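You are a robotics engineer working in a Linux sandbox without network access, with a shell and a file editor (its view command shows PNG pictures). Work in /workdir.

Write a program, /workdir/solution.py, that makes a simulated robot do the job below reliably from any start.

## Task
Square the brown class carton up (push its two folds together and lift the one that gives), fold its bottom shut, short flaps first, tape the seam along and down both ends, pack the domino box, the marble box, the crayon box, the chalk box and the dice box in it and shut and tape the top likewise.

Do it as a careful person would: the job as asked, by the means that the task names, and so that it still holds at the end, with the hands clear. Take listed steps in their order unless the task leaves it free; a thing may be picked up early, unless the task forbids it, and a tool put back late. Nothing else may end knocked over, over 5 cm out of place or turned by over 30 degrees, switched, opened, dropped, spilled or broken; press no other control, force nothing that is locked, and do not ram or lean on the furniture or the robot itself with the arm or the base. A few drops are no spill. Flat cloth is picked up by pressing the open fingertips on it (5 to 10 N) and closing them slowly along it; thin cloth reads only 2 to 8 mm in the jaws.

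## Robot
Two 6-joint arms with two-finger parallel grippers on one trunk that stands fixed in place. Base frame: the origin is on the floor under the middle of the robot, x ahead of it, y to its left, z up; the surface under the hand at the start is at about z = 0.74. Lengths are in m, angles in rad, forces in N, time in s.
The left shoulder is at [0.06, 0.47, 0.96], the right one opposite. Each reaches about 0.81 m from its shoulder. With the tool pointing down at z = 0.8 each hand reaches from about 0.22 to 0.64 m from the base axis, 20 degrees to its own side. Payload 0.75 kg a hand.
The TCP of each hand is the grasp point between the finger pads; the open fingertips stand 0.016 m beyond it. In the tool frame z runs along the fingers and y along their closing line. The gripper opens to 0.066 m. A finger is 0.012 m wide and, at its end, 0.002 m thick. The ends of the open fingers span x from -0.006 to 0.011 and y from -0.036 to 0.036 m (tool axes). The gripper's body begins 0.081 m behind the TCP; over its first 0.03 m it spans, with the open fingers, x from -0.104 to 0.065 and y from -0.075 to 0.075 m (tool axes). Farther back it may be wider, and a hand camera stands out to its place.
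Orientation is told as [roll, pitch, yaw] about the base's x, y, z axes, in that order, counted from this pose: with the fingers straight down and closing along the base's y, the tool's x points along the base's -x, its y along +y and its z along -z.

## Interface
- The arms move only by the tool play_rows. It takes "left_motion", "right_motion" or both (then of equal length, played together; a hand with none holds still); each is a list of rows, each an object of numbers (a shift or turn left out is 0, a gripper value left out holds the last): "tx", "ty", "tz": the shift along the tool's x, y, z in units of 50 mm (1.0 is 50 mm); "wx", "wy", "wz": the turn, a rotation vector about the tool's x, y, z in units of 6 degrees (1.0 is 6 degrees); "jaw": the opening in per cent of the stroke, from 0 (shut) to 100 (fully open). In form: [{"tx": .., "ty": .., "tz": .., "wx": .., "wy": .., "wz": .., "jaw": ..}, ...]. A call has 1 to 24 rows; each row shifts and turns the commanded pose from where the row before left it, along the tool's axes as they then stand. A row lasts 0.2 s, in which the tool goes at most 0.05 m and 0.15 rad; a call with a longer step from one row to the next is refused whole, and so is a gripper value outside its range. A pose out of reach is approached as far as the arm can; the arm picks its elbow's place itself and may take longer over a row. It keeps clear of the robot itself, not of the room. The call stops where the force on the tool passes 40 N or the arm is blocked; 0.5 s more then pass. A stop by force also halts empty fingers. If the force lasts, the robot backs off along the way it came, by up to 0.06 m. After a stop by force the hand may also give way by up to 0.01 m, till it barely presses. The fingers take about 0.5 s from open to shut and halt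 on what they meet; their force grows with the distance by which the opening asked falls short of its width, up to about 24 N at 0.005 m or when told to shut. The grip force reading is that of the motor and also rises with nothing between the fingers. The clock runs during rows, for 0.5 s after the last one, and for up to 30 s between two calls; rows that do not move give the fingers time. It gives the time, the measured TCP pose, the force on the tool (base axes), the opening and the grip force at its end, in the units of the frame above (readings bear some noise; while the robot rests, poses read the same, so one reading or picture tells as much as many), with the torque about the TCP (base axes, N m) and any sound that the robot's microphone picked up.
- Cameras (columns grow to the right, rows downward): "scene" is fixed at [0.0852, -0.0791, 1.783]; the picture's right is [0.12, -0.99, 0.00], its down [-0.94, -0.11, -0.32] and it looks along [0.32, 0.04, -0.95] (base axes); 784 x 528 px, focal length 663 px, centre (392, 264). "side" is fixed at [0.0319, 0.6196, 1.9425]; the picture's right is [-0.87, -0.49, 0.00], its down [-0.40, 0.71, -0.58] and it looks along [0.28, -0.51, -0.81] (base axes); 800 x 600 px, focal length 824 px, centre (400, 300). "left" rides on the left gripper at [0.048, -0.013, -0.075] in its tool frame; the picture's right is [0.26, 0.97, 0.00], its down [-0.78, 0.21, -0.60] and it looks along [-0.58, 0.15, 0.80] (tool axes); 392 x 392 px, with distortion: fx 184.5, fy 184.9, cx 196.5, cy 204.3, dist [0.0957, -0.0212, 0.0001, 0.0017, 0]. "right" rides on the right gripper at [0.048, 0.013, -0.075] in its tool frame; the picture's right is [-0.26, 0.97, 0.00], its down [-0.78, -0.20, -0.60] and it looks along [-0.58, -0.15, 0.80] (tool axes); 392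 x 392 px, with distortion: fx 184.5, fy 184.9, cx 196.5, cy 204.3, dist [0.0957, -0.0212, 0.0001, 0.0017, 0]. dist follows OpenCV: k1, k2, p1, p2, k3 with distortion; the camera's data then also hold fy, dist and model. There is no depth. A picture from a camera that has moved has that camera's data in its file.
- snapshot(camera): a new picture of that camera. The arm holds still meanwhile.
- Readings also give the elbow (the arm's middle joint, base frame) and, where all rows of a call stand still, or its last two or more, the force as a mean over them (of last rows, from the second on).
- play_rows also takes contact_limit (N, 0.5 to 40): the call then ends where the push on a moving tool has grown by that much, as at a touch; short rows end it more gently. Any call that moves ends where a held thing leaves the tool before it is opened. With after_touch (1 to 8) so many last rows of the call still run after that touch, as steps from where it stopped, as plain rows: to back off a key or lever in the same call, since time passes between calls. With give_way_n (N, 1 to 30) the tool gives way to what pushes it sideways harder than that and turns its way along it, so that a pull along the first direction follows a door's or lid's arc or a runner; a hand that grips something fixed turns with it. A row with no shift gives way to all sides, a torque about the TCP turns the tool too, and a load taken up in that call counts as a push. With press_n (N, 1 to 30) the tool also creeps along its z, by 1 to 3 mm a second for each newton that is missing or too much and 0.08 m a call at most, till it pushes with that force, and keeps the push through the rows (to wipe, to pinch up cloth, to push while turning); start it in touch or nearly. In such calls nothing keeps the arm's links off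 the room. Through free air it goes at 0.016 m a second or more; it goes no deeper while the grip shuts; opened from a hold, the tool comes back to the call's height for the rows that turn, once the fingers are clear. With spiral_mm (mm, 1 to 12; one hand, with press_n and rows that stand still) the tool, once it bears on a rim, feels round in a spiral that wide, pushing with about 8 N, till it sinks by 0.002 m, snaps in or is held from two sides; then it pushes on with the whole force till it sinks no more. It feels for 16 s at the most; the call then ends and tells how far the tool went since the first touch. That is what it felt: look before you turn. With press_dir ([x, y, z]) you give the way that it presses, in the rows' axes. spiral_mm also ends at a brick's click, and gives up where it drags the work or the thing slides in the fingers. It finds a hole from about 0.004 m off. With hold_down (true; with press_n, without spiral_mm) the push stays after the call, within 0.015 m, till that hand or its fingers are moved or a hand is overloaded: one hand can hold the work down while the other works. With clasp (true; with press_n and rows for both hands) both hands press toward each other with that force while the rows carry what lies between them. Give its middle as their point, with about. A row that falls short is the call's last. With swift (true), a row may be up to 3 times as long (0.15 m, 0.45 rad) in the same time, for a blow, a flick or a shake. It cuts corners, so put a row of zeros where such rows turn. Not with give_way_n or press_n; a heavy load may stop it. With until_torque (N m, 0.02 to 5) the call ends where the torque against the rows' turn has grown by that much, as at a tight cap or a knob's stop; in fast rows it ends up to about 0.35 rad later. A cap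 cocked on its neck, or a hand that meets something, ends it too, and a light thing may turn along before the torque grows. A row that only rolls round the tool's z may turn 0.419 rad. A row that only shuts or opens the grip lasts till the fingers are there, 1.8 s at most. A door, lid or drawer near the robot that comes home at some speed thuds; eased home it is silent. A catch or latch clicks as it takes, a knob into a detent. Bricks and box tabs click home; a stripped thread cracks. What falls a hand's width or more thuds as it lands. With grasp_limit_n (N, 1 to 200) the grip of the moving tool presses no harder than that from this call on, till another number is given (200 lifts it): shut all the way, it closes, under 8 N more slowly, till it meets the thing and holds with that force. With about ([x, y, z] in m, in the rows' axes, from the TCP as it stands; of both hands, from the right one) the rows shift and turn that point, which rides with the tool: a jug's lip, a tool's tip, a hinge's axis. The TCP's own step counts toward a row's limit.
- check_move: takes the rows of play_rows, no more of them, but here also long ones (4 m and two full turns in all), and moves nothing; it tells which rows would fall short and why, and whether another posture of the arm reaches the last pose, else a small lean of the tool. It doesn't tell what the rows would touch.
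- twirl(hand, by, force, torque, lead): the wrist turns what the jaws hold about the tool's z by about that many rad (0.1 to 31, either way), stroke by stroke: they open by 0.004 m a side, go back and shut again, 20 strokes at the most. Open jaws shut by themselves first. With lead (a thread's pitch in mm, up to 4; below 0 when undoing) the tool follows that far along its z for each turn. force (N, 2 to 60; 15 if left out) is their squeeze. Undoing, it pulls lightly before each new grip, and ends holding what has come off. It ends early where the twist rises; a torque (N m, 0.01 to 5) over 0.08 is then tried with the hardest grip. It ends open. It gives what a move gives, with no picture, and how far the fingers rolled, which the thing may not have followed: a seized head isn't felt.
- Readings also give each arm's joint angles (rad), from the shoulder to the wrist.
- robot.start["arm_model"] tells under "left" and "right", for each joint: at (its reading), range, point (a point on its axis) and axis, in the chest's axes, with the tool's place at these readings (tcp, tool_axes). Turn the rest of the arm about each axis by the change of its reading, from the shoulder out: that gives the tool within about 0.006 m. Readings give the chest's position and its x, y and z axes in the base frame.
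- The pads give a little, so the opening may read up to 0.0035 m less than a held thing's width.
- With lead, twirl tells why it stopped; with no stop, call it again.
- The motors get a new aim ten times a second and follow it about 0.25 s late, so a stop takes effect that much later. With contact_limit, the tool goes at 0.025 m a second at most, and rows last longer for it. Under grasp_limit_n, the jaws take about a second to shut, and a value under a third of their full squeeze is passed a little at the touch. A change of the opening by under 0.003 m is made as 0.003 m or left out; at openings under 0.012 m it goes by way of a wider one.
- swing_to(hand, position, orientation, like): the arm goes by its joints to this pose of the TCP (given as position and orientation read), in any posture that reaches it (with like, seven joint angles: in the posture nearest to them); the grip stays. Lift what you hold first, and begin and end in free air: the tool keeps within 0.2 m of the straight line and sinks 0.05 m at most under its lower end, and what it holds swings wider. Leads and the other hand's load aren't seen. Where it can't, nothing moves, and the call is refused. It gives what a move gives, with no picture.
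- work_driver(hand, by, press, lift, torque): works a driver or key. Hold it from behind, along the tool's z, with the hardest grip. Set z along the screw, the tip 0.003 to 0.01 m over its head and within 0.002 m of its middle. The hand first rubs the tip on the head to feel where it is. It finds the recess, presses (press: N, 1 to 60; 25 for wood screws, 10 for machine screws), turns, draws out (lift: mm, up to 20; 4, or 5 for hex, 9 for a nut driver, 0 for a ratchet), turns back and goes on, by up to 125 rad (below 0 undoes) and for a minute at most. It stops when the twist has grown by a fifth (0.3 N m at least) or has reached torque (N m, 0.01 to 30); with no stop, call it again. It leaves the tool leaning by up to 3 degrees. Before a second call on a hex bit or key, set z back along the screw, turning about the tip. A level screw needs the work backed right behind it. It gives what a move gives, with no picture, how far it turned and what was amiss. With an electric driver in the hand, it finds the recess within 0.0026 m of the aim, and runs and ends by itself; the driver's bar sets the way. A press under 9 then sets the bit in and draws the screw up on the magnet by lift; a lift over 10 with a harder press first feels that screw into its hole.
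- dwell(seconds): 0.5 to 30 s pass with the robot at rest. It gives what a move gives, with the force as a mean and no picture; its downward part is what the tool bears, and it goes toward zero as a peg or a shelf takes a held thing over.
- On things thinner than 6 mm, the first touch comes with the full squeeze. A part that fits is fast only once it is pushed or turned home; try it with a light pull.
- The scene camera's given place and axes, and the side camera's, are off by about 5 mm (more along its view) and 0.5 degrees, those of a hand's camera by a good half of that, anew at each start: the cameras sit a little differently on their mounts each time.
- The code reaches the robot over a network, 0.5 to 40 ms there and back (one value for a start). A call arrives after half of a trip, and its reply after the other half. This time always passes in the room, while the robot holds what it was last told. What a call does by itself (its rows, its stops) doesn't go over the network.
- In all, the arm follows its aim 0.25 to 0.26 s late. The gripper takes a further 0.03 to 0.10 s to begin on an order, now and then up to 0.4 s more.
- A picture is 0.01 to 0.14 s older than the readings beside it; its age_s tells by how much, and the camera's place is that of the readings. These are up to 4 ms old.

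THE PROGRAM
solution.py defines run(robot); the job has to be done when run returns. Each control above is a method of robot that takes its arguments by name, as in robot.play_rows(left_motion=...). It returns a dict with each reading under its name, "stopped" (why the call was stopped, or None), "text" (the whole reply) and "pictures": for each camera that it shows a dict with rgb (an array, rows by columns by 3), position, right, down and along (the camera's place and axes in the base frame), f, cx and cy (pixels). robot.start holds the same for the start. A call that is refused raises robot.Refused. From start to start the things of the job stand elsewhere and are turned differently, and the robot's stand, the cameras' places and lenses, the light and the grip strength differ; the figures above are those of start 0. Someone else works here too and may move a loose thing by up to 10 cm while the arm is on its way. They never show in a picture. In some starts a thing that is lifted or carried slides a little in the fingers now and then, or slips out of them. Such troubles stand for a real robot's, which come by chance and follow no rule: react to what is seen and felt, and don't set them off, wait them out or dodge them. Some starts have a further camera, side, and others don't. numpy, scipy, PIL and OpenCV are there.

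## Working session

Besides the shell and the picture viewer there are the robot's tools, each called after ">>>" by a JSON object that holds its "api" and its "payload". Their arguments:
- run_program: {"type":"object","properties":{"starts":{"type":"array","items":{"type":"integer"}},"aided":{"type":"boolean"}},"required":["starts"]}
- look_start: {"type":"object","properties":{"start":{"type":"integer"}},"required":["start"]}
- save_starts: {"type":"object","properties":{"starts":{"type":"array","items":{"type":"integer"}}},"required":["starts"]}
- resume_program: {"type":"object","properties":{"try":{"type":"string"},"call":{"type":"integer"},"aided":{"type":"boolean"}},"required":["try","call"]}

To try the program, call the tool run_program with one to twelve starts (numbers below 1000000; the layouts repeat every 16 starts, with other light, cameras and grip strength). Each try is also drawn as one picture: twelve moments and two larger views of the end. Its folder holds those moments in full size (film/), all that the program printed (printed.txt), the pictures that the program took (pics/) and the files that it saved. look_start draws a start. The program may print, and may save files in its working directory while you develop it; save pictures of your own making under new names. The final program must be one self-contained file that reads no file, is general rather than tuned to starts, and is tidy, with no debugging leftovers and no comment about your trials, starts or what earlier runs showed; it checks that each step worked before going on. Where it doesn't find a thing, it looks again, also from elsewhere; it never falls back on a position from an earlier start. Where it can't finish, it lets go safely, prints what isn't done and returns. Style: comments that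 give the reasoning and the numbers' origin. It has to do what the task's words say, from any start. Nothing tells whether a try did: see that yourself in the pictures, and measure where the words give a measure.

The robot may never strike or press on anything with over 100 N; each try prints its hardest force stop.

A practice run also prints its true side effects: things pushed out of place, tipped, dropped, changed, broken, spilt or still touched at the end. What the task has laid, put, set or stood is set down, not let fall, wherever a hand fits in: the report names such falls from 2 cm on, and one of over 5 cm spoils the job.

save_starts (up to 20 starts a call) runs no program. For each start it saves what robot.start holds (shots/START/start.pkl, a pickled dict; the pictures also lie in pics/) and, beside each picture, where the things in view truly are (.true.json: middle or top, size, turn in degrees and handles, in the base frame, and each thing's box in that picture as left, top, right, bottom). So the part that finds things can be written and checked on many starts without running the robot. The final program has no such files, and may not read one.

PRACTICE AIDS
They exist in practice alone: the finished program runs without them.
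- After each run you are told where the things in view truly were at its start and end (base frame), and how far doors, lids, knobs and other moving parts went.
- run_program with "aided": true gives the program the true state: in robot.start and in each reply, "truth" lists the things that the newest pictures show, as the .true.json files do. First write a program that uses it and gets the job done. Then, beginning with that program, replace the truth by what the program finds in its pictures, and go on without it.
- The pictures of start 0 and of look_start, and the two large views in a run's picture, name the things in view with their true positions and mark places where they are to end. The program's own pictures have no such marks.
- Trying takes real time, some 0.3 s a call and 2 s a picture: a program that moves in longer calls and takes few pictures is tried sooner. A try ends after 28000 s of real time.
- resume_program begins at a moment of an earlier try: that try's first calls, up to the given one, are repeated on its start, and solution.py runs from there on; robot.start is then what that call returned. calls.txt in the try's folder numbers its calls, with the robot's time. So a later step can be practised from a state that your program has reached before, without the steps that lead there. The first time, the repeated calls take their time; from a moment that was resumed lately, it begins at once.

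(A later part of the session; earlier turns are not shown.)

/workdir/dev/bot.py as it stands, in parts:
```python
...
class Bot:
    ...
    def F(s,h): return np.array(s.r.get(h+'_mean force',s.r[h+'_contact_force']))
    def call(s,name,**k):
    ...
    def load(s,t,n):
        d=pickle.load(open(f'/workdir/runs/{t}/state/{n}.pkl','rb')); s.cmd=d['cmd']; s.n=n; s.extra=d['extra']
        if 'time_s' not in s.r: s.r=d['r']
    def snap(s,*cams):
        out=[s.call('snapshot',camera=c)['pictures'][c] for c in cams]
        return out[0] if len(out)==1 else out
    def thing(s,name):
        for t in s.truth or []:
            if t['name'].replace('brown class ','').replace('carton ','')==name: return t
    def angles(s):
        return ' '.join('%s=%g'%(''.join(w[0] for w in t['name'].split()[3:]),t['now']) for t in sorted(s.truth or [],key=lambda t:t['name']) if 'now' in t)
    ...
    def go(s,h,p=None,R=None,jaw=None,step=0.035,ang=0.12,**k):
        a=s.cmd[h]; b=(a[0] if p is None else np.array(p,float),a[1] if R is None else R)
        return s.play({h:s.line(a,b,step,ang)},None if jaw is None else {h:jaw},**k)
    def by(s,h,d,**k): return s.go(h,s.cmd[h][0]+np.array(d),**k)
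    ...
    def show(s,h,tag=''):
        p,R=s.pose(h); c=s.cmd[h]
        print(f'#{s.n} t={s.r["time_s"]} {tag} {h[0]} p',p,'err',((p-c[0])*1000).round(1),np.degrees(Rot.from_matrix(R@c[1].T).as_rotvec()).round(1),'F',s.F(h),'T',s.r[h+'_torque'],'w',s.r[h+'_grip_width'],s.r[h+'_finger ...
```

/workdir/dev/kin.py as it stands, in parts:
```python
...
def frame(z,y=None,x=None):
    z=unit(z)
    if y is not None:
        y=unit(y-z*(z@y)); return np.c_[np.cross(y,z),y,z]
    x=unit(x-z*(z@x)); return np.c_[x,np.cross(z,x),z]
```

>>> {"api": "run_program", "payload": {"starts": [0], "aided": true}}

```text
start 0: the program ran to its end; ended at 18 s after 25 calls; force stops 0; side effects: class carton is still touched; class carton right is still touched; class carton left is still touched; class carton back is still touched; picture: runs/005_start0/film.png
truly, at the start (base frame, m): brown class carton middle [0.387, -0.092, 0.742], turned -76.0 degrees; domino box middle [0.543, 0.148, 0.767], turned 0.0 degrees; brown class carton inside top [0.344, -0.103, 0.828], turned -76.0 degrees; marble box middle [0.41, 0.13, 0.768], turned -7.0 degrees; crayon box middle [0.422, 0.299, 0.763], turned -5.0 degrees; chalk box middle [0.549, 0.248, 0.762], turned 2.0 degrees; dice box middle [0.419, 0.213, 0.765], turned -1.0 degrees; brown class carton left bottom flap middle [0.292, -0.079, 0.749], turned to 0.0 degrees (shut 90.0, open 0.0); brown class carton front bottom flap middle [0.296, -0.114, 0.742], turned to 0.0 degrees (shut 90.0, open 0.0); brown class carton left wall middle [0.379, -0.058, 0.749], turned to 2.0 degrees (shut 90.0, open 0.0); goods board middle [0.485, 0.211, 0.744], turned -93.0 degrees; brown class carton back bottom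 flap middle [0.337, -0.279, 0.752], turned to 0.0 degrees (shut 90.0, open 0.0); brown class carton back wall middle [0.428, -0.257, 0.752], turned to 178.0 degrees (shut 90.0, open 0.0); brown class carton left top flap middle [0.466, -0.036, 0.749], turned to 0.0 degrees (shut 90.0, open 0.0); brown class carton front top flap middle [0.479, -0.07, 0.742], turned to 0.0 degrees (shut 90.0, open 0.0); brown class carton back top flap middle [0.519, -0.234, 0.752], turned to 0.0 degrees (shut 90.0, open 0.0)
truly, at the end (base frame, m): brown class carton middle [0.391, -0.096, 0.742], turned -76.0 degrees; domino box middle [0.543, 0.148, 0.767], turned 0.0 degrees; brown class carton inside top [0.347, -0.107, 0.828], turned -76.0 degrees; marble box middle [0.41, 0.13, 0.768], turned -7.0 degrees; crayon box middle [0.422, 0.299, 0.763], turned -5.0 degrees; chalk box middle [0.549, 0.248, 0.762], turned 2.0 degrees; dice box middle [0.419, 0.213, 0.765], turned -1.0 degrees; brown class carton left wall middle [0.382, -0.061, 0.758], turned to 8.7 degrees (shut 90.0, open 0.0); brown class carton right wall middle [0.441, -0.294, 0.755], turned to 8.7 degrees (shut 90.0, open 0.0); brown class carton left top flap middle [0.469, -0.039, 0.758], turned to 0.0 degrees (shut 90.0, open 0.0); brown class carton back wall middle [0.432, -0.259, 0.771], turned to 171.3 degrees (shut 90.0, open 0.0); brown class carton left bottom flap middle [0.294, -0.083, 0.758], turned to 0.0 degrees (shut 90.0, open 0.0); brown class carton right bottom flap middle [0.354, -0.316, 0.755], turned to -0.0 degrees (shut 90.0, open 0.0); brown class carton right top flap middle [0.528, -0.272, 0.755], turned to -0.0 degrees (shut 90.0, open 0.0); brown class carton front top flap middle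 [0.481, -0.073, 0.742], turned to 0.0 degrees (shut 90.0, open 0.0); brown class carton back bottom flap middle [0.341, -0.282, 0.771], turned to 0.0 degrees (shut 90.0, open 0.0)
truly, parts that move: brown class carton left bottom flap turns from 90 (shut) to 0 (open) degrees: 0 at the start, 0 to 0 on the way, 0 at the end; brown class carton front bottom flap turns from 90 (shut) to 0 (open) degrees: 0 at the start, 0 to 0 on the way, 0 at the end; brown class carton left wall turns from 90 (shut) to 0 (open) degrees: 2 at the start, 2 to 8.7 on the way, 8.7 at the end; brown class carton back bottom flap turns from 90 (shut) to 0 (open) degrees: 0 at the start, 0 to 0 on the way, 0 at the end; brown class carton back wall turns from 90 (shut) to 0 (open) degrees: 178 at the start, 171.3 to 178 on the way, 171.3 at the end; brown class carton left top flap turns from 90 (shut) to 0 (open) degrees: 0 at the start, 0 to 0 on the way, 0 at the end; brown class carton front top flap turns from 90 (shut) to 0 (open) degrees: 0 at the start, 0 to 0 on the way, 0 at the end; brown class carton back top flap turns from 90 (shut) to 0 (open) degrees: 0 at the start, 0 to 0 on the way, 0 at the end
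0 ftf=0 lbf=0 ltf=0 lw=2
#10 t=12.8  l p [0.361 0.029 0.757] err [4.3 2.7 6. ] [-0.1 -0.3  0.4] F [-2.6  6.7  7.2] T [-0.03, 0.21, -0.1] w 0.0659 0.0
#10 t=12.8  r p [ 0.463 -0.387  0.758] err [  6.2 -13.5   1. ] [ 0.3 -0.7 -0.3] F [ 2.  -6.5  7.7] T [-0.12, 0.3, 0.21] w 0.0659 0.0
bbf=0 btf=0 bw=178 fbf=0 ftf=0 lbf=0 ltf=0 lw=2
#12 t=13.6  l p [0.362 0.029 0.757] err [4.9 2.6 5.9] [-0.1 -0.3  0.2] F [-2.5  6.8  7.8] T [0.0, 0.34, -0.09] w 0.0659 0.1
#12 t=13.6  r p [ 0.463 -0.387  0.759] err [  6.9 -17.3  -2.9] [ 0.3 -0.7 -0.3] F [ 6.4 -7.9  2.6] T [-0.1, 0.12, 0.29] w 0.0655 0.0
bbf=0 btf=0 bw=178 fbf=0 ftf=0 lbf=0 ltf=0 lw=2
#14 t=14.4  l p [0.365 0.032 0.757] err [7.9 4.8 6.2] [ 0.  -0.5 -0.2] F [-2.5 10.  12.8] T [0.01, 0.46, -0.28] w 0.0659 0.1
#14 t=14.4  r p [ 0.46  -0.386  0.759] err [  5.4 -20.   -6.9] [ 0.1 -0.4  0. ] F [ 4.1 -8.8 -2. ] T [-0.04, -0.12, 0.31] w 0.0659 0.0
bbf=0 btf=0 bw=178 fbf=0 ftf=0 lbf=0 ltf=0 lw=2
#16 t=15.1  l p [0.365 0.032 0.757] err [8.1 5.2 6.2] [ 0.  -0.5 -0.4] F [-3.3  9.1 11.3] T [-0.01, 0.37, -0.22] w 0.0659 0.0
#16 t=15.1  r p [ 0.46  -0.386  0.762] err [  6.3 -23.5  -7.4] [-0.  -0.4 -0.2] F [  4.9 -10.3  -2.7] T [-0.07, -0.11, 0.37] w 0.0659 0.0
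bbf=0 btf=0 bw=178 fbf=0 ftf=0 lbf=0 ltf=0 lw=2
#18 t=15.9  l p [0.365 0.032 0.757] err [8.1 5.2 6.2] [ 0.1 -0.4 -0.4] F [-4.5  9.9 11.4] T [0.01, 0.35, -0.25] w 0.0659 0.0
#18 t=15.9  r p [ 0.461 -0.386  0.767] err [  7.6 -27.1  -6.6] [-0.1 -0.5 -0.3] F [  5.1 -11.9  -2.1] T [-0.06, -0.09, 0.38] w 0.0659 0.1
bbf=0 btf=0 bw=178 fbf=0 ftf=0 lbf=0 ltf=0 lw=2
#20 t=16.6  l p [0.365 0.032 0.757] err [8.3 5.2 6.1] [ 0.2 -0.5 -0.2] F [-4.  10.6 12.4] T [0.03, 0.41, -0.21] w 0.0659 0.0
#20 t=16.6  r p [ 0.462 -0.385  0.77 ] err [  9.5 -30.7  -7.4] [-0.2 -0.7 -0.4] F [  4.9 -13.3  -1.7] T [-0.06, -0.05, 0.44] w 0.0659 0.1
bbf=0 btf=0 bw=178 fbf=0 ftf=0 lbf=0 ltf=0 lw=2
#22 t=17.4  l p [0.366 0.033 0.757] err [8.8 6.3 6.3] [ 0.2 -0.5 -0.2] F [-3.8 12.5 18. ] T [0.07, 0.67, -0.35] w 0.0659 0.0
#22 t=17.4  r p [ 0.461 -0.384  0.775] err [ 10.2 -33.6  -6.3] [-0.4 -0.8 -0.4] F [  5.4 -13.9  -1.1] T [-0.08, -0.12, 0.44] w 0.0659 0.0
bbf=0 btf=0 bw=178 fbf=0 ftf=0 lbf=0 ltf=0 lw=2
#24 t=18.1  l p [0.367 0.034 0.757] err [9.9 7.2 6. ] [ 0.3 -0.4 -0.3] F [-3.7 11.  12.9] T [0.04, 0.5, -0.23] w 0.0659 0.1
#24 t=18.1  r p [ 0.461 -0.383  0.778] err [ 10.9 -35.9  -7.5] [-0.4 -0.8 -0.6] F [  5.1 -15.2  -1. ] T [-0.12, 0.0, 0.5] w 0.0659 0.0
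bbf=0 btf=0 bw=171.3 fbf=0 ftf=0 lbf=0 ltf=0 lw=8.7
```

```bash
cd /workdir; cat > solution.py <<'EOF'
import sys; sys.path.insert(0,'/workdir/dev')
from bot import *
def run(robot):
    b=Bot(robot); b.load('005_start0',25); c,u,a=[b.extra[k] for k in 'cua']
    c=c+0.005*u
    RR=b.cmd['right'][1]
    def tip(th,r=0.16): return c+(0.12+r*np.cos(th))*u+r*np.sin(th)*Z+0.008*u
    def rep():
        b.show('left'); b.show('right'); b.snap('side'); print(b.angles())
    for th in (20,30,40):
        b.go('right',tip(np.radians(th))-0.016*RR[:,2]-0.015*u,step=0.01); rep()
    tl=np.radians(55); RL=frame(-Z*np.cos(tl)+u*np.sin(tl),x=-u)
    b.go('left',c-0.125*u+Z*0.012-RL[:,2]*0.016,RL); rep()
    for th in (55,70,85,95):
        b.go('right',tip(np.radians(th),0.15)-0.016*RR[:,2],step=0.01); rep()
EOF
```

```text
(no output)
```

>>> {"api": "resume_program", "payload": {"try": "005_start0", "call": 25, "aided": true}}

```text
start 0: the program ran to its end; ended at 29 s after 16 calls; force stops 0; side effects: class carton right is still touched; class carton left is still touched; class marble is still touched; picture: runs/006_start0/film.png
truly, at the start (base frame, m): brown class carton middle [0.387, -0.092, 0.742], turned -76.0 degrees; domino box middle [0.543, 0.148, 0.767], turned 0.0 degrees; brown class carton inside top [0.344, -0.103, 0.828], turned -76.0 degrees; marble box middle [0.41, 0.13, 0.768], turned -7.0 degrees; crayon box middle [0.422, 0.299, 0.763], turned -5.0 degrees; chalk box middle [0.549, 0.248, 0.762], turned 2.0 degrees; dice box middle [0.419, 0.213, 0.765], turned -1.0 degrees; brown class carton left bottom flap middle [0.292, -0.079, 0.749], turned to 0.0 degrees (shut 90.0, open 0.0); brown class carton front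 bottom flap middle [0.296, -0.114, 0.742], turned to 0.0 degrees (shut 90.0, open 0.0); brown class carton left wall middle [0.379, -0.058, 0.749], turned to 2.0 degrees (shut 90.0, open 0.0); goods board middle [0.485, 0.211, 0.744], turned -93.0 degrees; brown class carton back bottom flap middle [0.337, -0.279, 0.752], turned to 0.0 degrees (shut 90.0, open 0.0); brown class carton back wall middle [0.428, -0.257, 0.752], turned to 178.0 degrees (shut 90.0, open 0.0); brown class carton left top flap middle [0.466, -0.036, 0.749], turned to 0.0 degrees (shut 90.0, open 0.0); brown class carton front top flap middle [0.479, -0.07, 0.742], turned to 0.0 degrees (shut 90.0, open 0.0); brown class carton back top flap middle [0.519, -0.234, 0.752], turned to 0.0 degrees (shut 90.0, open 0.0)
truly, at the end (base frame, m): brown class carton middle [0.393, -0.09, 0.747], turned -78.0 degrees; domino box middle [0.543, 0.148, 0.767], turned 0.0 degrees; marble box middle [0.411, 0.142, 0.768], turned -10.0 degrees; crayon box middle [0.422, 0.299, 0.763], turned -5.0 degrees; chalk box middle [0.549, 0.248, 0.762], turned 2.0 degrees; dice box middle [0.419, 0.213, 0.765], turned -1.0 degrees; brown class carton left wall middle [0.367, 0.031, 0.839], turned to 94.0 degrees (shut 90.0, open 0.0); brown class carton right wall middle [0.418, -0.207, 0.829], turned to 94.0 degrees (shut 90.0, open 0.0); brown class carton left bottom flap middle [0.279, 0.012, 0.839], turned to 0.0 degrees (shut 90.0, open 0.0); brown class carton right bottom flap middle [0.33, -0.226, 0.829], turned to -0.0 degrees (shut 90.0, open 0.0); brown class carton right top flap middle [0.506, -0.188, 0.828], turned to -0.0 degrees (shut 90.0, open 0.0); brown class carton left top flap middle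 [0.455, 0.05, 0.839], turned to 0.0 degrees (shut 90.0, open 0.0); brown class carton back wall middle [0.392, -0.085, 0.921], turned to 86.0 degrees (shut 90.0, open 0.0); brown class carton back bottom flap middle [0.3, -0.105, 0.921], turned to 0.0 degrees (shut 90.0, open 0.0); brown class carton back top flap middle [0.484, -0.066, 0.92], turned to 0.0 degrees (shut 90.0, open 0.0); brown class carton front bottom flap middle [0.301, -0.11, 0.747], turned to 0.1 degrees (shut 90.0, open 0.0)
truly, parts that move: brown class carton left bottom flap turns from 90 (shut) to 0 (open) degrees: 0 at the start, 0 to 0 on the way, 0 at the end; brown class carton front bottom flap turns from 90 (shut) to 0 (open) degrees: 0 at the start, 0 to 0.1 on the way, 0.1 at the end; brown class carton left wall turns from 90 (shut) to 0 (open) degrees: 2 at the start, 2 to 94.1 on the way, 94 at the end; brown class carton back bottom flap turns from 90 (shut) to 0 (open) degrees: 0 at the start, 0 to 0 on the way, 0 at the end; brown class carton back wall turns from 90 (shut) to 0 (open) degrees: 178 at the start, 85.9 to 178 on the way, 86 at the end; brown class carton left top flap turns from 90 (shut) to 0 (open) degrees: 0 at the start, 0 to 0 on the way, 0 at the end; brown class carton front top flap turns from 90 (shut) to 0 (open) degrees: 0 at the start, 0 to 0.3 on the way, 0.3 at the end; brown class carton back top flap turns from 90 (shut) to 0 (open) degrees: 0 at the start, 0 to 0 on the way, 0 at the end
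757] err [9.8 7.  6. ] [ 0.3 -0.4 -0.3] F [-3.3 10.7 11.3] T [0.06, 0.45, -0.31] w 0.0659 0.0
#26 t=19.3  r p [ 0.457 -0.379  0.803] err [  4.  -21.8  -6.9] [-0.1 -0.  -0.4] F [ 3.7 -9.3 -1.5] T [-0.08, -0.12, 0.27] w 0.0659 0.0
bbf=0 btf=0 bw=162.4 fbf=0 ftf=0 lbf=0 ltf=0 lw=17.6
#28 t=20.5  l p [0.367 0.034 0.757] err [9.8 7.  6. ] [ 0.3 -0.4 -0.3] F [-3.9 10.  12.8] T [0.04, 0.45, -0.33] w 0.0659 0.1
#28 t=20.5  r p [ 0.453 -0.37   0.829] err [  3.5 -24.8  -6.9] [-0.3  0.2 -0.5] F [ 1.3 -9.4 -0.1] T [-0.08, 0.0, 0.31] w 0.0659 0.1
bbf=0 btf=0 bw=153.1 fbf=0 ftf=0 lbf=0 ltf=0 lw=26.9
#30 t=21.6  l p [0.367 0.034 0.757] err [9.9 7.  6. ] [ 0.3 -0.4 -0.3] F [-3.1  9.9 12.2] T [0.07, 0.47, -0.33] w 0.0659 0.1
#30 t=21.6  r p [ 0.452 -0.357  0.852] err [  5.7 -27.   -5.9] [-0.4 -0.1 -0.7] F [  1.7 -10.7   3.6] T [-0.06, 0.05, 0.33] w 0.0659 0.0
bbf=0 btf=0 bw=143.6 fbf=0 ftf=0 lbf=0 ltf=0 lw=36.4
#32 t=23.8  l p [0.365 0.039 0.767] err [10.1  2.5  5.9] [ 0.9 -2.9 -0.9] F [-2.1  7.2  7.5] T [0.85, -0.32, -0.21] w 0.0659 0.0
#32 t=23.8  r p [ 0.449 -0.345  0.853] err [  2.9 -15.6  -4.9] [-0.3  0.2 -0.3] F [ 1.2 -8.8  2.5] T [-0.05, 0.04, 0.24] w 0.0659 0.0
bbf=0 btf=0 bw=141 fbf=0 ftf=0.3 lbf=0 ltf=0 lw=39
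#34 t=25.0  l p [0.365 0.039 0.768] err [10.3  2.4  6.4] [ 0.4 -2.9 -0.9] F [-1.2  6.2  9.1] T [0.96, -0.42, -0.02] w 0.0659 0.2
#34 t=25.0  r p [ 0.445 -0.329  0.874] err [  4.5 -20.4  -4.8] [-0.3  0.3 -0.6] F [-0.3 -9.2  3.9] T [-0.07, 0.07, 0.28] w 0.0659 0.0
bbf=0 btf=0 bw=131.8 fbf=0 ftf=0.3 lbf=0 ltf=0 lw=48.2 rbf=-0
#36 t=26.3  l p [0.365 0.039 0.768] err [10.6  2.6  6.4] [ 0.3 -2.9 -0.8] F [-0.8  5.   7.3] T [0.77, -0.34, 0.07] w 0.0659 0.1
#36 t=26.3  r p [ 0.438 -0.291  0.897] err [  5.4 -15.8   0.5] [-0.2 -0.2 -0.5] F [-1.9 -8.6  9.1] T [-0.03, 0.34, 0.31] w 0.0659 0.1
bbf=0 btf=0 bw=114.5 fbf=0 ftf=0.3 lbf=0 ltf=0 lw=65.5 rbf=-0
#38 t=27.7  l p [0.365 0.04  0.767] err [10.7  2.9  6.3] [ 0.3 -2.9 -0.8] F [-2.3  5.6 10.6] T [1.06, -0.63, 0.27] w 0.0655 0.2
#38 t=27.7  r p [ 0.428 -0.245  0.913] err [ 4.6 -6.5  8.3] [ 0.6 -0.5 -0.8] F [-0.4 -4.6  9.6] T [-0.1, 0.43, 0.14] w 0.0657 0.1
bbf=0 btf=0 bw=97 fbf=0 ftf=0.3 lbf=0 ltf=0 lw=83 rbf=-0
#40 t=28.8  l p [0.365 0.039 0.768] err [10.1  2.1  6.8] [ 0.2 -2.9 -0.8] F [0.7 3.  6.8] T [0.68, -0.36, -0.05] w 0.0659 0.0
#40 t=28.8  r p [ 0.418 -0.216  0.908] err [ 0.9 -3.5  2.7] [ 0.3  0.2 -0.6] F [-0.6 -2.2  0.2] T [0.0, 0.0, -0.03] w 0.0659 0.0
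bbf=0 btf=0 bw=86 fbf=0.1 ftf=0.3 lbf=0 ltf=0 lw=94 rbf=-0
```

```bash
cd /workdir; CROP=200,100,650,500 python3 dev/mont.py 006 4 0.9 side| tail -1
```

```text
/workdir/runs/006_start0 9 (1080, 1620, 3)
```

View /workdir/v/m.png

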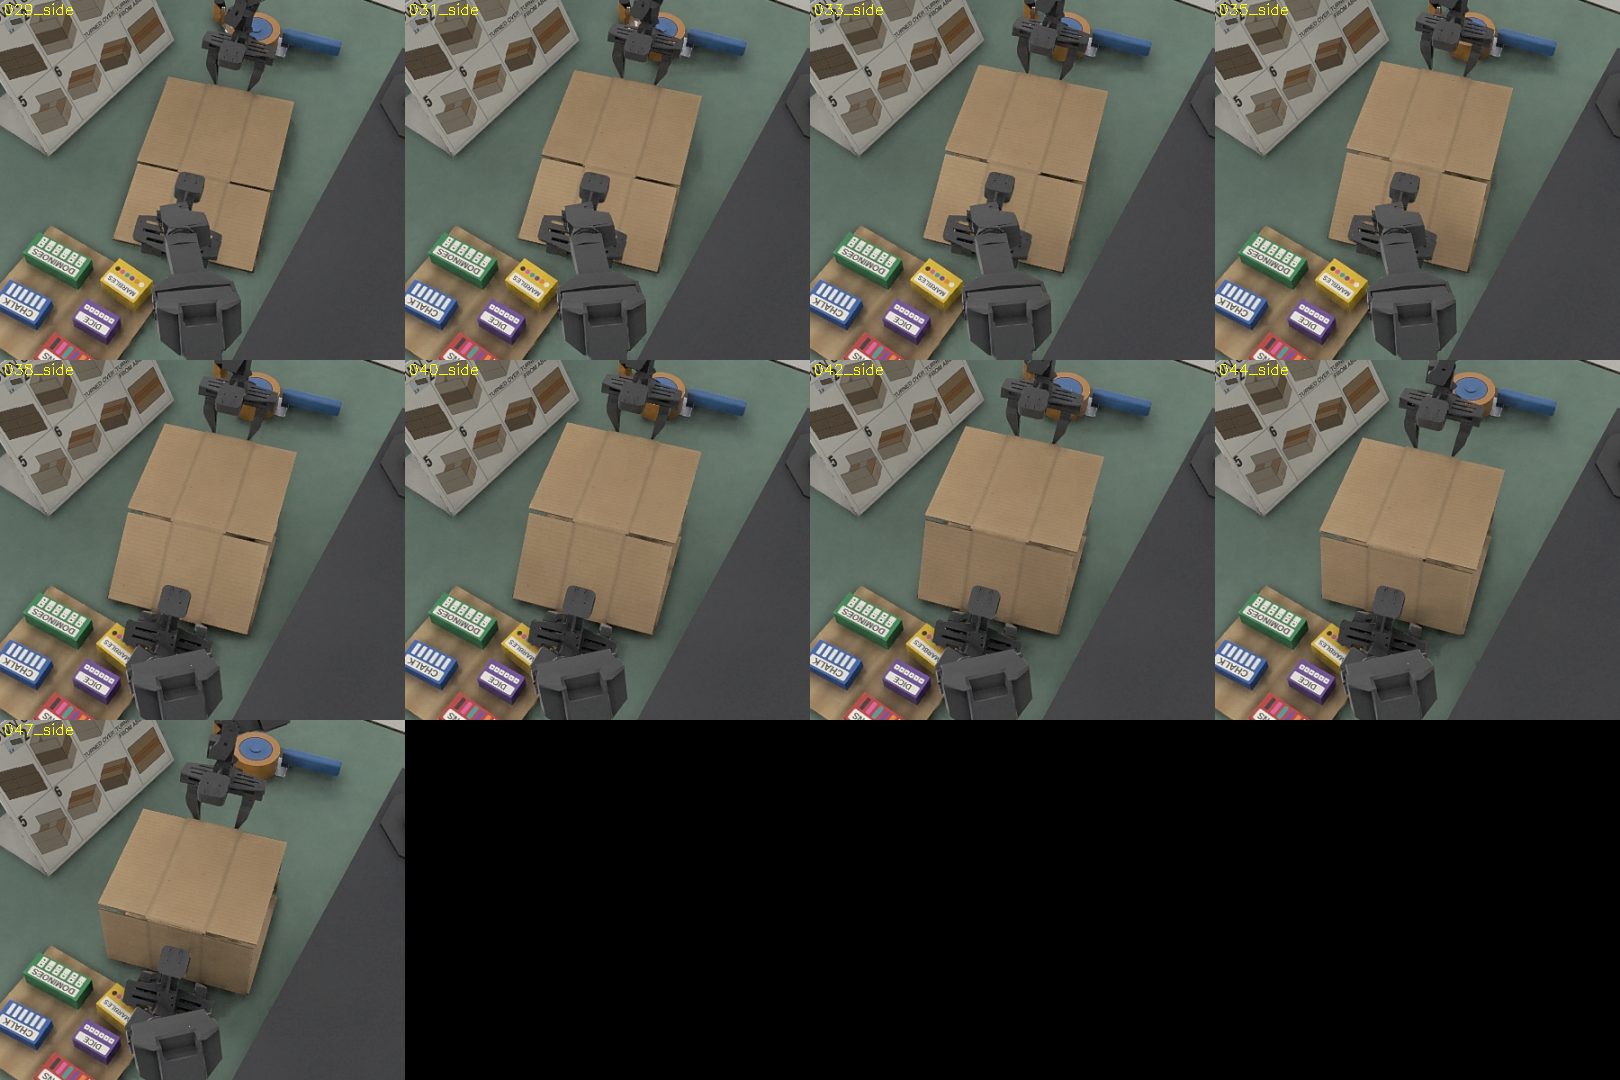

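```bash
cd /workdir; cat > solution.py <<'EOF'
import sys; sys.path.insert(0,'/workdir/dev')
from bot import *
def run(robot):
    b=Bot(robot); b.load('006_start0',41); c,u,a=[b.extra[k] for k in 'cua']
    RR=b.cmd['right'][1]
    def tip(th,r=0.15): th=np.radians(th); return c+(0.12+r*np.cos(th))*u+r*np.sin(th)*Z+0.012*u-0.016*RR[:,2]
    def rep():
        b.snap('side'); print(b.n,b.angles(),b.thing('back wall')['centre'],b.F('right'))
    for th in (85,75,65,55):
        b.go('right',tip(th),step=0.01); rep()
    b.call('dwell',seconds=10); rep()
    b.by('left',-u*0.0+Z*0.0)
    for th in (90,100,110,90,70):
        b.go('right',tip(th),step=0.01); rep()
    b.call('dwell',seconds=10); rep()
EOF
```

```text
(no output)
```

>>> {"api": "resume_program", "payload": {"try": "006_start0", "call": 41, "aided": true}}

```text
start 0: the program ran to its end; ended at 64 s after 23 calls; force stops 0; side effects: class carton left bottom is still touched; class carton right is still touched; class carton right bottom is still touched; class marble is still touched; picture: runs/007_start0/film.png
truly, at the start (base frame, m): brown class carton middle [0.387, -0.092, 0.742], turned -76.0 degrees; domino box middle [0.543, 0.148, 0.767], turned 0.0 degrees; brown class carton inside top [0.344, -0.103, 0.828], turned -76.0 degrees; marble box middle [0.41, 0.13, 0.768], turned -7.0 degrees; crayon box middle [0.422, 0.299, 0.763], turned -5.0 degrees; chalk box middle [0.549, 0.248, 0.762], turned 2.0 degrees; dice box middle [0.419, 0.213, 0.765], turned -1.0 degrees; brown class carton left bottom flap middle [0.292, -0.079, 0.749], turned to 0.0 degrees (shut 90.0, open 0.0); brown class carton front bottom flap middle [0.296, -0.114, 0.742], turned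 to 0.0 degrees (shut 90.0, open 0.0); brown class carton left wall middle [0.379, -0.058, 0.749], turned to 2.0 degrees (shut 90.0, open 0.0); goods board middle [0.485, 0.211, 0.744], turned -93.0 degrees; brown class carton back bottom flap middle [0.337, -0.279, 0.752], turned to 0.0 degrees (shut 90.0, open 0.0); brown class carton back wall middle [0.428, -0.257, 0.752], turned to 178.0 degrees (shut 90.0, open 0.0); brown class carton left top flap middle [0.466, -0.036, 0.749], turned to 0.0 degrees (shut 90.0, open 0.0); brown class carton front top flap middle [0.479, -0.07, 0.742], turned to 0.0 degrees (shut 90.0, open 0.0); brown class carton back top flap middle [0.519, -0.234, 0.752], turned to 0.0 degrees (shut 90.0, open 0.0)
truly, at the end (base frame, m): brown class carton middle [0.403, -0.087, 0.759], turned -77.0 degrees; domino box middle [0.543, 0.148, 0.767], turned 0.0 degrees; marble box middle [0.41, 0.14, 0.768], turned -10.0 degrees; crayon box middle [0.422, 0.299, 0.763], turned -5.0 degrees; chalk box middle [0.549, 0.248, 0.762], turned 2.0 degrees; dice box middle [0.419, 0.213, 0.765], turned -1.0 degrees; brown class carton right wall middle [0.437, -0.231, 0.858], turned to 62.1 degrees (shut 90.0, open 0.0); brown class carton left wall middle [0.381, 0.003, 0.824], turned to 62.1 degrees (shut 90.0, open 0.0); brown class carton right bottom flap middle [0.349, -0.252, 0.858], turned to 0.7 degrees (shut 90.0, open 0.0); brown class carton left bottom flap middle [0.294, -0.018, 0.824], turned to 0.0 degrees (shut 90.0, open 0.0); brown class carton right top flap middle [0.524, -0.21, 0.858], turned to -0.0 degrees (shut 90.0, open 0.0); brown class carton left top flap middle [0.469, 0.024, 0.824], turned to 0.0 degrees (shut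 90.0, open 0.0); brown class carton back wall middle [0.416, -0.141, 0.923], turned to 117.9 degrees (shut 90.0, open 0.0); brown class carton front bottom flap middle [0.311, -0.108, 0.759], turned to 0.1 degrees (shut 90.0, open 0.0); brown class carton back bottom flap middle [0.324, -0.163, 0.923], turned to 0.0 degrees (shut 90.0, open 0.0); brown class carton back top flap middle [0.507, -0.12, 0.923], turned to 0.0 degrees (shut 90.0, open 0.0)
truly, parts that move: brown class carton left bottom flap turns from 90 (shut) to 0 (open) degrees: 0 at the start, 0 to 0 on the way, 0 at the end; brown class carton front bottom flap turns from 90 (shut) to 0 (open) degrees: 0 at the start, 0 to 0.1 on the way, 0.1 at the end; brown class carton left wall turns from 90 (shut) to 0 (open) degrees: 2 at the start, 2 to 94.1 on the way, 62.1 at the end; brown class carton back bottom flap turns from 90 (shut) to 0 (open) degrees: 0 at the start, 0 to 0 on the way, 0 at the end; brown class carton back wall turns from 90 (shut) to 0 (open) degrees: 178 at the start, 85.9 to 178 on the way, 117.9 at the end; brown class carton left top flap turns from 90 (shut) to 0 (open) degrees: 0 at the start, 0 to 0 on the way, 0 at the end; brown class carton front top flap turns from 90 (shut) to 0 (open) degrees: 0 at the start, 0 to 1.8 on the way, 1.8 at the end; brown class carton back top flap turns from 90 (shut) to 0 (open) degrees: 0 at the start, 0 to 0 on the way, 0 at the end
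43 bbf=0 bw=94 fbf=0.1 lbf=0 ltf=0 lw=86 rbf=-0 rtf=-0 rw=86 [0.4, -0.106, 0.92] [ 3.  -0.1  0.4]
45 bbf=0 bw=103.2 fbf=0.1 lbf=0 ltf=0 lw=76.8 rbf=-0 rtf=-0 rw=76.8 [0.406, -0.132, 0.915] [2.7 0.3 0.7]
47 bbf=0 bw=112.1 fbf=0.1 lbf=0 ltf=0 lw=67.9 rbf=-0 rtf=-0 rw=67.9 [0.411, -0.155, 0.907] [ 3.  -0.6 -0.1]
49 bbf=0 bw=121 fbf=0.1 lbf=0 ltf=0 lw=59 rbf=-0 rtf=-0 rw=59 [0.418, -0.177, 0.895] [ 0.9 -1.2  0.9]
51 bbf=0 bw=120.8 fbf=0.1 lbf=0 ltf=0 lw=59.2 rbf=-0 rtf=-0 rw=59.2 [0.417, -0.178, 0.894] [ 0.24 -0.85  0.94]
54 bbf=0 bw=91.2 fbf=0.1 lbf=0 ltf=0 lw=88.8 rbf=-0 rtf=-0 rw=88.8 [0.398, -0.096, 0.923] [-0.6 -2.3 -0.8]
56 bbf=0 bw=91.2 fbf=0.1 lbf=0 ltf=0 lw=88.8 rbf=-0 rtf=-0 rw=88.8 [0.4, -0.059, 0.943] [-1.9 -3.3  0.7]
58 bw=107 fbf=0.1 ftf=1.8 lbf=0 ltf=0 lw=73 rbf=-0 rtf=-0 rw=73 [0.407, -0.053, 0.97] [-2.4 -9.7  3.6]
60 bbf=0 bw=114.4 fbf=0.1 lbf=0 ltf=0 lw=65.6 rbf=0.4 rtf=-0 rw=65.6 [0.405, -0.093, 0.956] [ 3.8  1.3 -1.8]
62 bbf=0 bw=117.9 fbf=0.1 lbf=0 ltf=0 lw=62.1 rbf=0.7 rtf=-0 rw=62.1 [0.416, -0.141, 0.923] [ 2.1  1.6 -0.9]
64 bbf=0 bw=117.9 fbf=0.1 lbf=0 ltf=0 lw=62.1 rbf=0.7 rtf=-0 rw=62.1 [0.416, -0.141, 0.923] [ 2.27  0.25 -0.74]
```

```bash
cd /workdir; cat > solution.py <<'EOF'
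import sys; sys.path.insert(0,'/workdir/dev')
from bot import *
def run(robot):
    b=Bot(robot); b.load('007_start0',49); c,u,a=[b.extra[k] for k in 'cua']
    RR=b.cmd['right'][1]
    def tip(th,r=0.15): th=np.radians(th); return c+(0.12+r*np.cos(th))*u+r*np.sin(th)*Z+0.012*u-0.016*RR[:,2]
    def rep():
        b.snap('side'); print(b.n,b.angles(),b.thing('back wall')['centre'],b.F('right'))
    for th in (45,35,25,15):
        b.go('right',tip(th,0.165),step=0.01); rep()
    b.go('right',tip(15,0.21),step=0.01); rep()
    b.by('left',Z*0.15); b.by('right',Z*0.15+0.03*u)
    b.call('dwell',seconds=10); rep()
EOF
```

```text
(no output)
```

>>> {"api": "resume_program", "payload": {"try": "007_start0", "call": 49, "aided": true}}

```text
start 0: the program crashed; ended at 40 s after 10 calls; force stops 0; side effects: class marble is still touched; picture: runs/008_start0/film.png
truly, at the start (base frame, m): brown class carton middle [0.387, -0.092, 0.742], turned -76.0 degrees; domino box middle [0.543, 0.148, 0.767], turned 0.0 degrees; brown class carton inside top [0.344, -0.103, 0.828], turned -76.0 degrees; marble box middle [0.41, 0.13, 0.768], turned -7.0 degrees; crayon box middle [0.422, 0.299, 0.763], turned -5.0 degrees; chalk box middle [0.549, 0.248, 0.762], turned 2.0 degrees; dice box middle [0.419, 0.213, 0.765], turned -1.0 degrees; brown class carton left bottom flap middle [0.292, -0.079, 0.749], turned to 0.0 degrees (shut 90.0, open 0.0); brown class carton front bottom flap middle [0.296, -0.114, 0.742], turned to 0.0 degrees (shut 90.0, open 0.0); brown class carton left wall middle [0.379, -0.058, 0.749], turned to 2.0 degrees (shut 90.0, open 0.0); goods board middle [0.485, 0.211, 0.744], turned -93.0 degrees; brown class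 carton back bottom flap middle [0.337, -0.279, 0.752], turned to 0.0 degrees (shut 90.0, open 0.0); brown class carton back wall middle [0.428, -0.257, 0.752], turned to 178.0 degrees (shut 90.0, open 0.0); brown class carton left top flap middle [0.466, -0.036, 0.749], turned to 0.0 degrees (shut 90.0, open 0.0); brown class carton front top flap middle [0.479, -0.07, 0.742], turned to 0.0 degrees (shut 90.0, open 0.0); brown class carton back top flap middle [0.519, -0.234, 0.752], turned to 0.0 degrees (shut 90.0, open 0.0)
truly, at the end (base frame, m): brown class carton middle [0.393, -0.091, 0.742], turned -76.0 degrees; domino box middle [0.543, 0.148, 0.767], turned 0.0 degrees; brown class carton inside top [0.35, -0.101, 0.828], turned -76.0 degrees; marble box middle [0.41, 0.141, 0.769], turned -10.0 degrees; crayon box middle [0.422, 0.299, 0.763], turned -5.0 degrees; chalk box middle [0.549, 0.248, 0.762], turned 2.0 degrees; dice box middle [0.419, 0.213, 0.765], turned -1.0 degrees; brown class carton left wall middle [0.383, -0.048, 0.783], turned to 25.9 degrees (shut 90.0, open 0.0); brown class carton left bottom flap middle [0.295, -0.069, 0.783], turned to 0.0 degrees (shut 90.0, open 0.0); brown class carton left top flap middle [0.47, -0.027, 0.783], turned to 0.0 degrees (shut 90.0, open 0.0); blue tape gun middle [0.452, -0.559, 0.769], turned 10.0 degrees; brown class carton right wall middle [0.44, -0.283, 0.779], turned to 25.9 degrees (shut 90.0, open 0.0); brown class carton front bottom flap middle [0.302, -0.113, 0.742], turned to 0.2 degrees (shut 90.0, open 0.0); brown class carton right bottom flap middle [0.352, -0.304, 0.779], turned to -0.0 degrees (shut 90.0, open 0.0); brown class carton front top flap middle [0.484, -0.069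, 0.743], turned to 1.2 degrees (shut 90.0, open 0.0); brown class carton right top flap middle [0.527, -0.262, 0.779], turned to -0.0 degrees (shut 90.0, open 0.0)
truly, parts that move: brown class carton left bottom flap turns from 90 (shut) to 0 (open) degrees: 0 at the start, 0 to 0 on the way, 0 at the end; brown class carton front bottom flap turns from 90 (shut) to 0 (open) degrees: 0 at the start, 0 to 0.2 on the way, 0.2 at the end; brown class carton left wall turns from 90 (shut) to 0 (open) degrees: 2 at the start, 2 to 94 on the way, 25.9 at the end; brown class carton back bottom flap turns from 90 (shut) to 0 (open) degrees: 0 at the start, 0 to 0 on the way, 0 at the end; brown class carton back wall turns from 90 (shut) to 0 (open) degrees: 178 at the start, 86 to 178 on the way, 154.1 at the end; brown class carton left top flap turns from 90 (shut) to 0 (open) degrees: 0 at the start, 0 to 0 on the way, 0 at the end; brown class carton front top flap turns from 90 (shut) to 0 (open) degrees: 0 at the start, 0 to 1.2 on the way, 1.2 at the end; brown class carton back top flap turns from 90 (shut) to 0 (open) degrees: 0 at the start, 0 to 0 on the way, 0 at the end
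51 bbf=0 btf=0 bw=134.6 lbf=0 ltf=0 lw=45.4 rbf=-0 rtf=-0 rw=45.4 [0.421, -0.207, 0.867] [ 0.9 -0.6  0.5]
53 bbf=0 btf=0 bw=146.2 lbf=0 ltf=0 lw=33.8 rbf=-0 rtf=-0 rw=33.8 [0.427, -0.228, 0.84] [0.6 0.7 1.2]
55 bbf=0 btf=0 bw=154.1 lbf=0 ltf=0 lw=25.9 rbf=-0 rtf=-0 rw=25.9 [0.429, -0.24, 0.82] [ 1.6 -0.5  0.9]
57 bbf=0 bw=154.1 fbf=0.2 lbf=0 ltf=0 lw=25.9 rbf=-0 rtf=-0 rw=25.9 [0.429, -0.24, 0.82] [1.3 0.5 1.4]
Traceback (most recent call last):
  File "solution.py", line 11, in run
    b.go('right',tip(15,0.21),step=0.01); rep()
                                          ~~~^^
  File "solution.py", line 8, in rep
    b.snap('side'); print(b.n,b.angles(),b.thing('back wall')['centre'],b.F('right'))
                                         ~~~~~~~~~~~~~~~~~~~~^^^^^^^^^^
TypeError: 'NoneType' object is not subscriptable
```

```bash
cd /workdir; cat >> dev/bot.py <<'EOF'
    def rep(s,tag='',cam='side'):
        s.snap(cam); t=s.thing('back wall'); print(s.n,tag,s.angles(),t and t['centre'])
EOF
cat > solution.py <<'EOF'
import sys; sys.path.insert(0,'/workdir/dev')
from bot import *
def run(robot):
    b=Bot(robot); b.load('006_start0',41); c,u,a=[b.extra[k] for k in 'cua']
    b.by('left',-u*0.05+Z*0.05); b.by('left',Z*0.2)
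    tl=np.radians(20); RL=frame(-Z*np.cos(tl)+u*np.sin(tl),x=-u)
    b.rep()
    p=c-0.06*u+Z*0.178-RL[:,2]*0.016
    b.go('left',p+Z*0.03,RL); b.go('left',p,step=0.005); b.rep(); b.show('left')
    b.by('right',u*0.1+Z*0.1)
    for th in (105,120,135,150,135,120,105,95,90):
        t=np.radians(th)
        b.go('left',p+Z*0.169*(np.sin(t)-1)+u*0.169*np.cos(t)*0.6,step=0.008); b.rep(th); b.show('left')
    b.by('left',Z*0.06,step=0.005); b.rep()
    b.call('dwell',seconds=10); b.rep()
EOF
```

```text
(no output)
```

>>> {"api": "resume_program", "payload": {"try": "006_start0", "call": 41, "aided": true}}

```text
start 0: the program ran to its end; ended at 63 s after 29 calls; force stops 1, the hardest at 40 N; side effects: none; picture: runs/009_start0/film.png
truly, at the start (base frame, m): brown class carton middle [0.387, -0.092, 0.742], turned -76.0 degrees; domino box middle [0.543, 0.148, 0.767], turned 0.0 degrees; brown class carton inside top [0.344, -0.103, 0.828], turned -76.0 degrees; marble box middle [0.41, 0.13, 0.768], turned -7.0 degrees; crayon box middle [0.422, 0.299, 0.763], turned -5.0 degrees; chalk box middle [0.549, 0.248, 0.762], turned 2.0 degrees; dice box middle [0.419, 0.213, 0.765], turned -1.0 degrees; brown class carton left bottom flap middle [0.292, -0.079, 0.749], turned to 0.0 degrees (shut 90.0, open 0.0); brown class carton front bottom flap middle [0.296, -0.114, 0.742], turned to 0.0 degrees (shut 90.0, open 0.0); brown class carton left wall middle [0.379, -0.058, 0.749], turned to 2.0 degrees (shut 90.0, open 0.0); goods board middle [0.485, 0.211, 0.744], turned -93.0 degrees; brown class carton back bottom flap middle [0.337, -0.279, 0.752], turned to 0.0 degrees (shut 90.0, open 0.0); brown class carton back wall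 middle [0.428, -0.257, 0.752], turned to 178.0 degrees (shut 90.0, open 0.0); brown class carton left top flap middle [0.466, -0.036, 0.749], turned to 0.0 degrees (shut 90.0, open 0.0); brown class carton front top flap middle [0.479, -0.07, 0.742], turned to 0.0 degrees (shut 90.0, open 0.0); brown class carton back top flap middle [0.519, -0.234, 0.752], turned to 0.0 degrees (shut 90.0, open 0.0)
truly, at the end (base frame, m): brown class carton middle [0.413, -0.11, 0.842], turned -78.0 degrees; domino box middle [0.543, 0.148, 0.767], turned 0.0 degrees; marble box middle [0.4, 0.163, 0.768], turned -19.0 degrees; crayon box middle [0.422, 0.299, 0.763], turned -5.0 degrees; chalk box middle [0.549, 0.248, 0.762], turned 2.0 degrees; dice box middle [0.42, 0.216, 0.765], turned -5.0 degrees; brown class carton back wall middle [0.449, -0.279, 0.844], turned to 124.0 degrees (shut 90.0, open 0.0); brown class carton left wall middle [0.417, -0.129, 0.944], turned to 56.0 degrees (shut 90.0, open 0.0); brown class carton back bottom flap middle [0.357, -0.299, 0.844], turned to 0.0 degrees (shut 90.0, open 0.0); brown class carton left bottom flap middle [0.329, -0.148, 0.943], turned to 1.4 degrees (shut 90.0, open 0.0); brown class carton back top flap middle [0.54, -0.26, 0.844], turned to 0.0 degrees (shut 90.0, open 0.0); brown class carton left top flap middle [0.505, -0.11, 0.944], turned to 0.0 degrees (shut 90.0, open 0.0); brown class carton front bottom flap middle [0.321, -0.13, 0.842], turned to 0.0 degrees (shut 90.0, open 0.0); brown class carton right wall middle [0.445, -0.26, 0.742], turned to 56.0 degrees (shut 90.0, open 0.0); brown class carton front top flap middle [0.504, -0.091, 0.842], turned to 0.8 degrees (shut 90.0, open 0.0); brown class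 carton right bottom flap middle [0.357, -0.279, 0.742], turned to -0.0 degrees (shut 90.0, open 0.0)
truly, parts that move: brown class carton left bottom flap turns from 90 (shut) to 0 (open) degrees: 0 at the start, 0 to 2.1 on the way, 1.4 at the end; brown class carton front bottom flap turns from 90 (shut) to 0 (open) degrees: 0 at the start, 0 to 0.1 on the way, 0 at the end; brown class carton left wall turns from 90 (shut) to 0 (open) degrees: 2 at the start, 2 to 135 on the way, 56 at the end; brown class carton back bottom flap turns from 90 (shut) to 0 (open) degrees: 0 at the start, 0 to 0 on the way, 0 at the end; brown class carton back wall turns from 90 (shut) to 0 (open) degrees: 178 at the start, 45 to 178 on the way, 124 at the end; brown class carton left top flap turns from 90 (shut) to 0 (open) degrees: 0 at the start, 0 to 0 on the way, 0 at the end; brown class carton front top flap turns from 90 (shut) to 0 (open) degrees: 0 at the start, 0 to 0.8 on the way, 0.8 at the end; brown class carton back top flap turns from 90 (shut) to 0 (open) degrees: 0 at the start, 0 to 0 on the way, 0 at the end
=1.6 ltf=0 lw=135 rbf=-0 rtf=1 rw=135 [0.421, -0.153, 1.01]
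#47 t=35.4  l p [ 0.372 -0.033  0.973] err [ 0.8 -4.1 39.9] [-3.3 -1.7  0.3] F [-10.2  15.3  31.4] T [0.15, -0.22, 0.24] w 0.0659 0.1
   STOP stopped in row 4 (left hand): the force on the tool passed its limit at 40 N (the readings are from after the stop); the commanded pose is now the measured one
50 105 bbf=0 btf=0 bw=124 fbf=0 ftf=0.8 lbf=1.4 ltf=0 lw=56 rw=56 [0.449, -0.279, 0.844]
#50 t=38.0  l p [ 0.365 -0.01   0.946] err [ 0.2 -6.4 19. ] [-2.  -1.4 -0.4] F [ 2.8 -2.1  0. ] T [0.06, 0.01, -0.03] w 0.0659 0.0
52 120 bbf=0 btf=0 bw=124 fbf=0 ftf=0.8 lbf=1.4 ltf=0 lw=56 rw=56 [0.449, -0.279, 0.844]
#52 t=39.4  l p [0.361 0.014 0.93 ] err [ 2.6 -6.4 19.9] [-2.  -1.4 -0.4] F [ 2.5 -3.9  0.1] T [0.08, 0.02, -0.04] w 0.0659 0.1
54 135 bbf=0 btf=0 bw=124 fbf=0 ftf=0.8 lbf=1.4 ltf=0 lw=56 rw=56 [0.449, -0.279, 0.844]
#54 t=41.0  l p [0.356 0.034 0.903] err [ 2.5 -6.8 19.4] [-2.1 -1.4 -0.4] F [ 2.2 -3.2 -0.7] T [0.09, 0.05, 0.0] w 0.0659 0.0
56 150 bbf=0 btf=0 bw=124 fbf=0 ftf=0.8 lbf=1.4 ltf=0 lw=56 rw=56 [0.449, -0.279, 0.844]
#56 t=42.5  l p [0.355 0.045 0.878] err [  5.2 -11.   29.6] [-3.1 -2.1 -0.5] F [ 1.6 -1.5  0.8] T [0.11, 0.04, -0.07] w 0.0659 0.1
58 135 bbf=0 btf=0 bw=124 fbf=0 ftf=0.8 lbf=1.4 ltf=0 lw=56 rw=56 [0.449, -0.279, 0.844]
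#58 t=44.1  l p [0.357 0.036 0.9  ] err [ 3.2 -4.2 16.7] [-2.2 -1.2 -0.2] F [-0.4 -0.6 -1.9] T [-0.1, 0.0, 0.01] w 0.0659 0.1
60 120 bbf=0 btf=0 bw=124 fbf=0 ftf=0.8 lbf=1.4 ltf=0 lw=56 rw=56 [0.449, -0.279, 0.844]
#60 t=45.6  l p [0.36  0.016 0.94 ] err [ 1.8 -4.2 29.6] [-3.2 -2.1 -0.3] F [-2.3  1.4 -0.3] T [-0.11, -0.03, 0.03] w 0.0659 0.1
62 105 bbf=0 btf=0 bw=124 fbf=0 ftf=0.8 lbf=1.4 ltf=0 lw=56 rw=56 [0.449, -0.279, 0.844]
#62 t=47.0  l p [ 0.366 -0.007  0.96 ] err [ 1.2 -3.7 32.2] [-3.3 -2.1 -0.2] F [-2.2  2.7  0. ] T [-0.08, -0.03, 0.01] w 0.0659 0.1
64 95 bbf=0 btf=0 bw=124 fbf=0 ftf=0.8 lbf=1.4 ltf=0 lw=56 rw=56 [0.449, -0.279, 0.844]
#64 t=48.2  l p [ 0.37  -0.022  0.965] err [ 1.4 -2.  32.7] [-3.3 -2.1 -0.3] F [-2.7  4.1 -0.7] T [-0.11, -0.04, 0.01] w 0.0659 0.0
66 90 bbf=0 btf=0 bw=124 fbf=0 ftf=0.8 lbf=1.4 ltf=0 lw=56 rw=56 [0.449, -0.279, 0.844]
#66 t=49.1  l p [ 0.374 -0.032  0.966] err [ 3.  -3.  33.3] [-3.2 -2.1 -0.2] F [-2.9  2.9 -1. ] T [-0.08, -0.06, 0.02] w 0.0659 0.0
68  bbf=0 btf=0 bw=124 fbf=0 ftf=0.8 lbf=1.4 ltf=0 lw=56 rw=56 [0.449, -0.279, 0.844]
70  bbf=0 btf=0 bw=124 fbf=0 ftf=0.8 lbf=1.4 ltf=0 lw=56 rw=56 [0.449, -0.279, 0.844]
```

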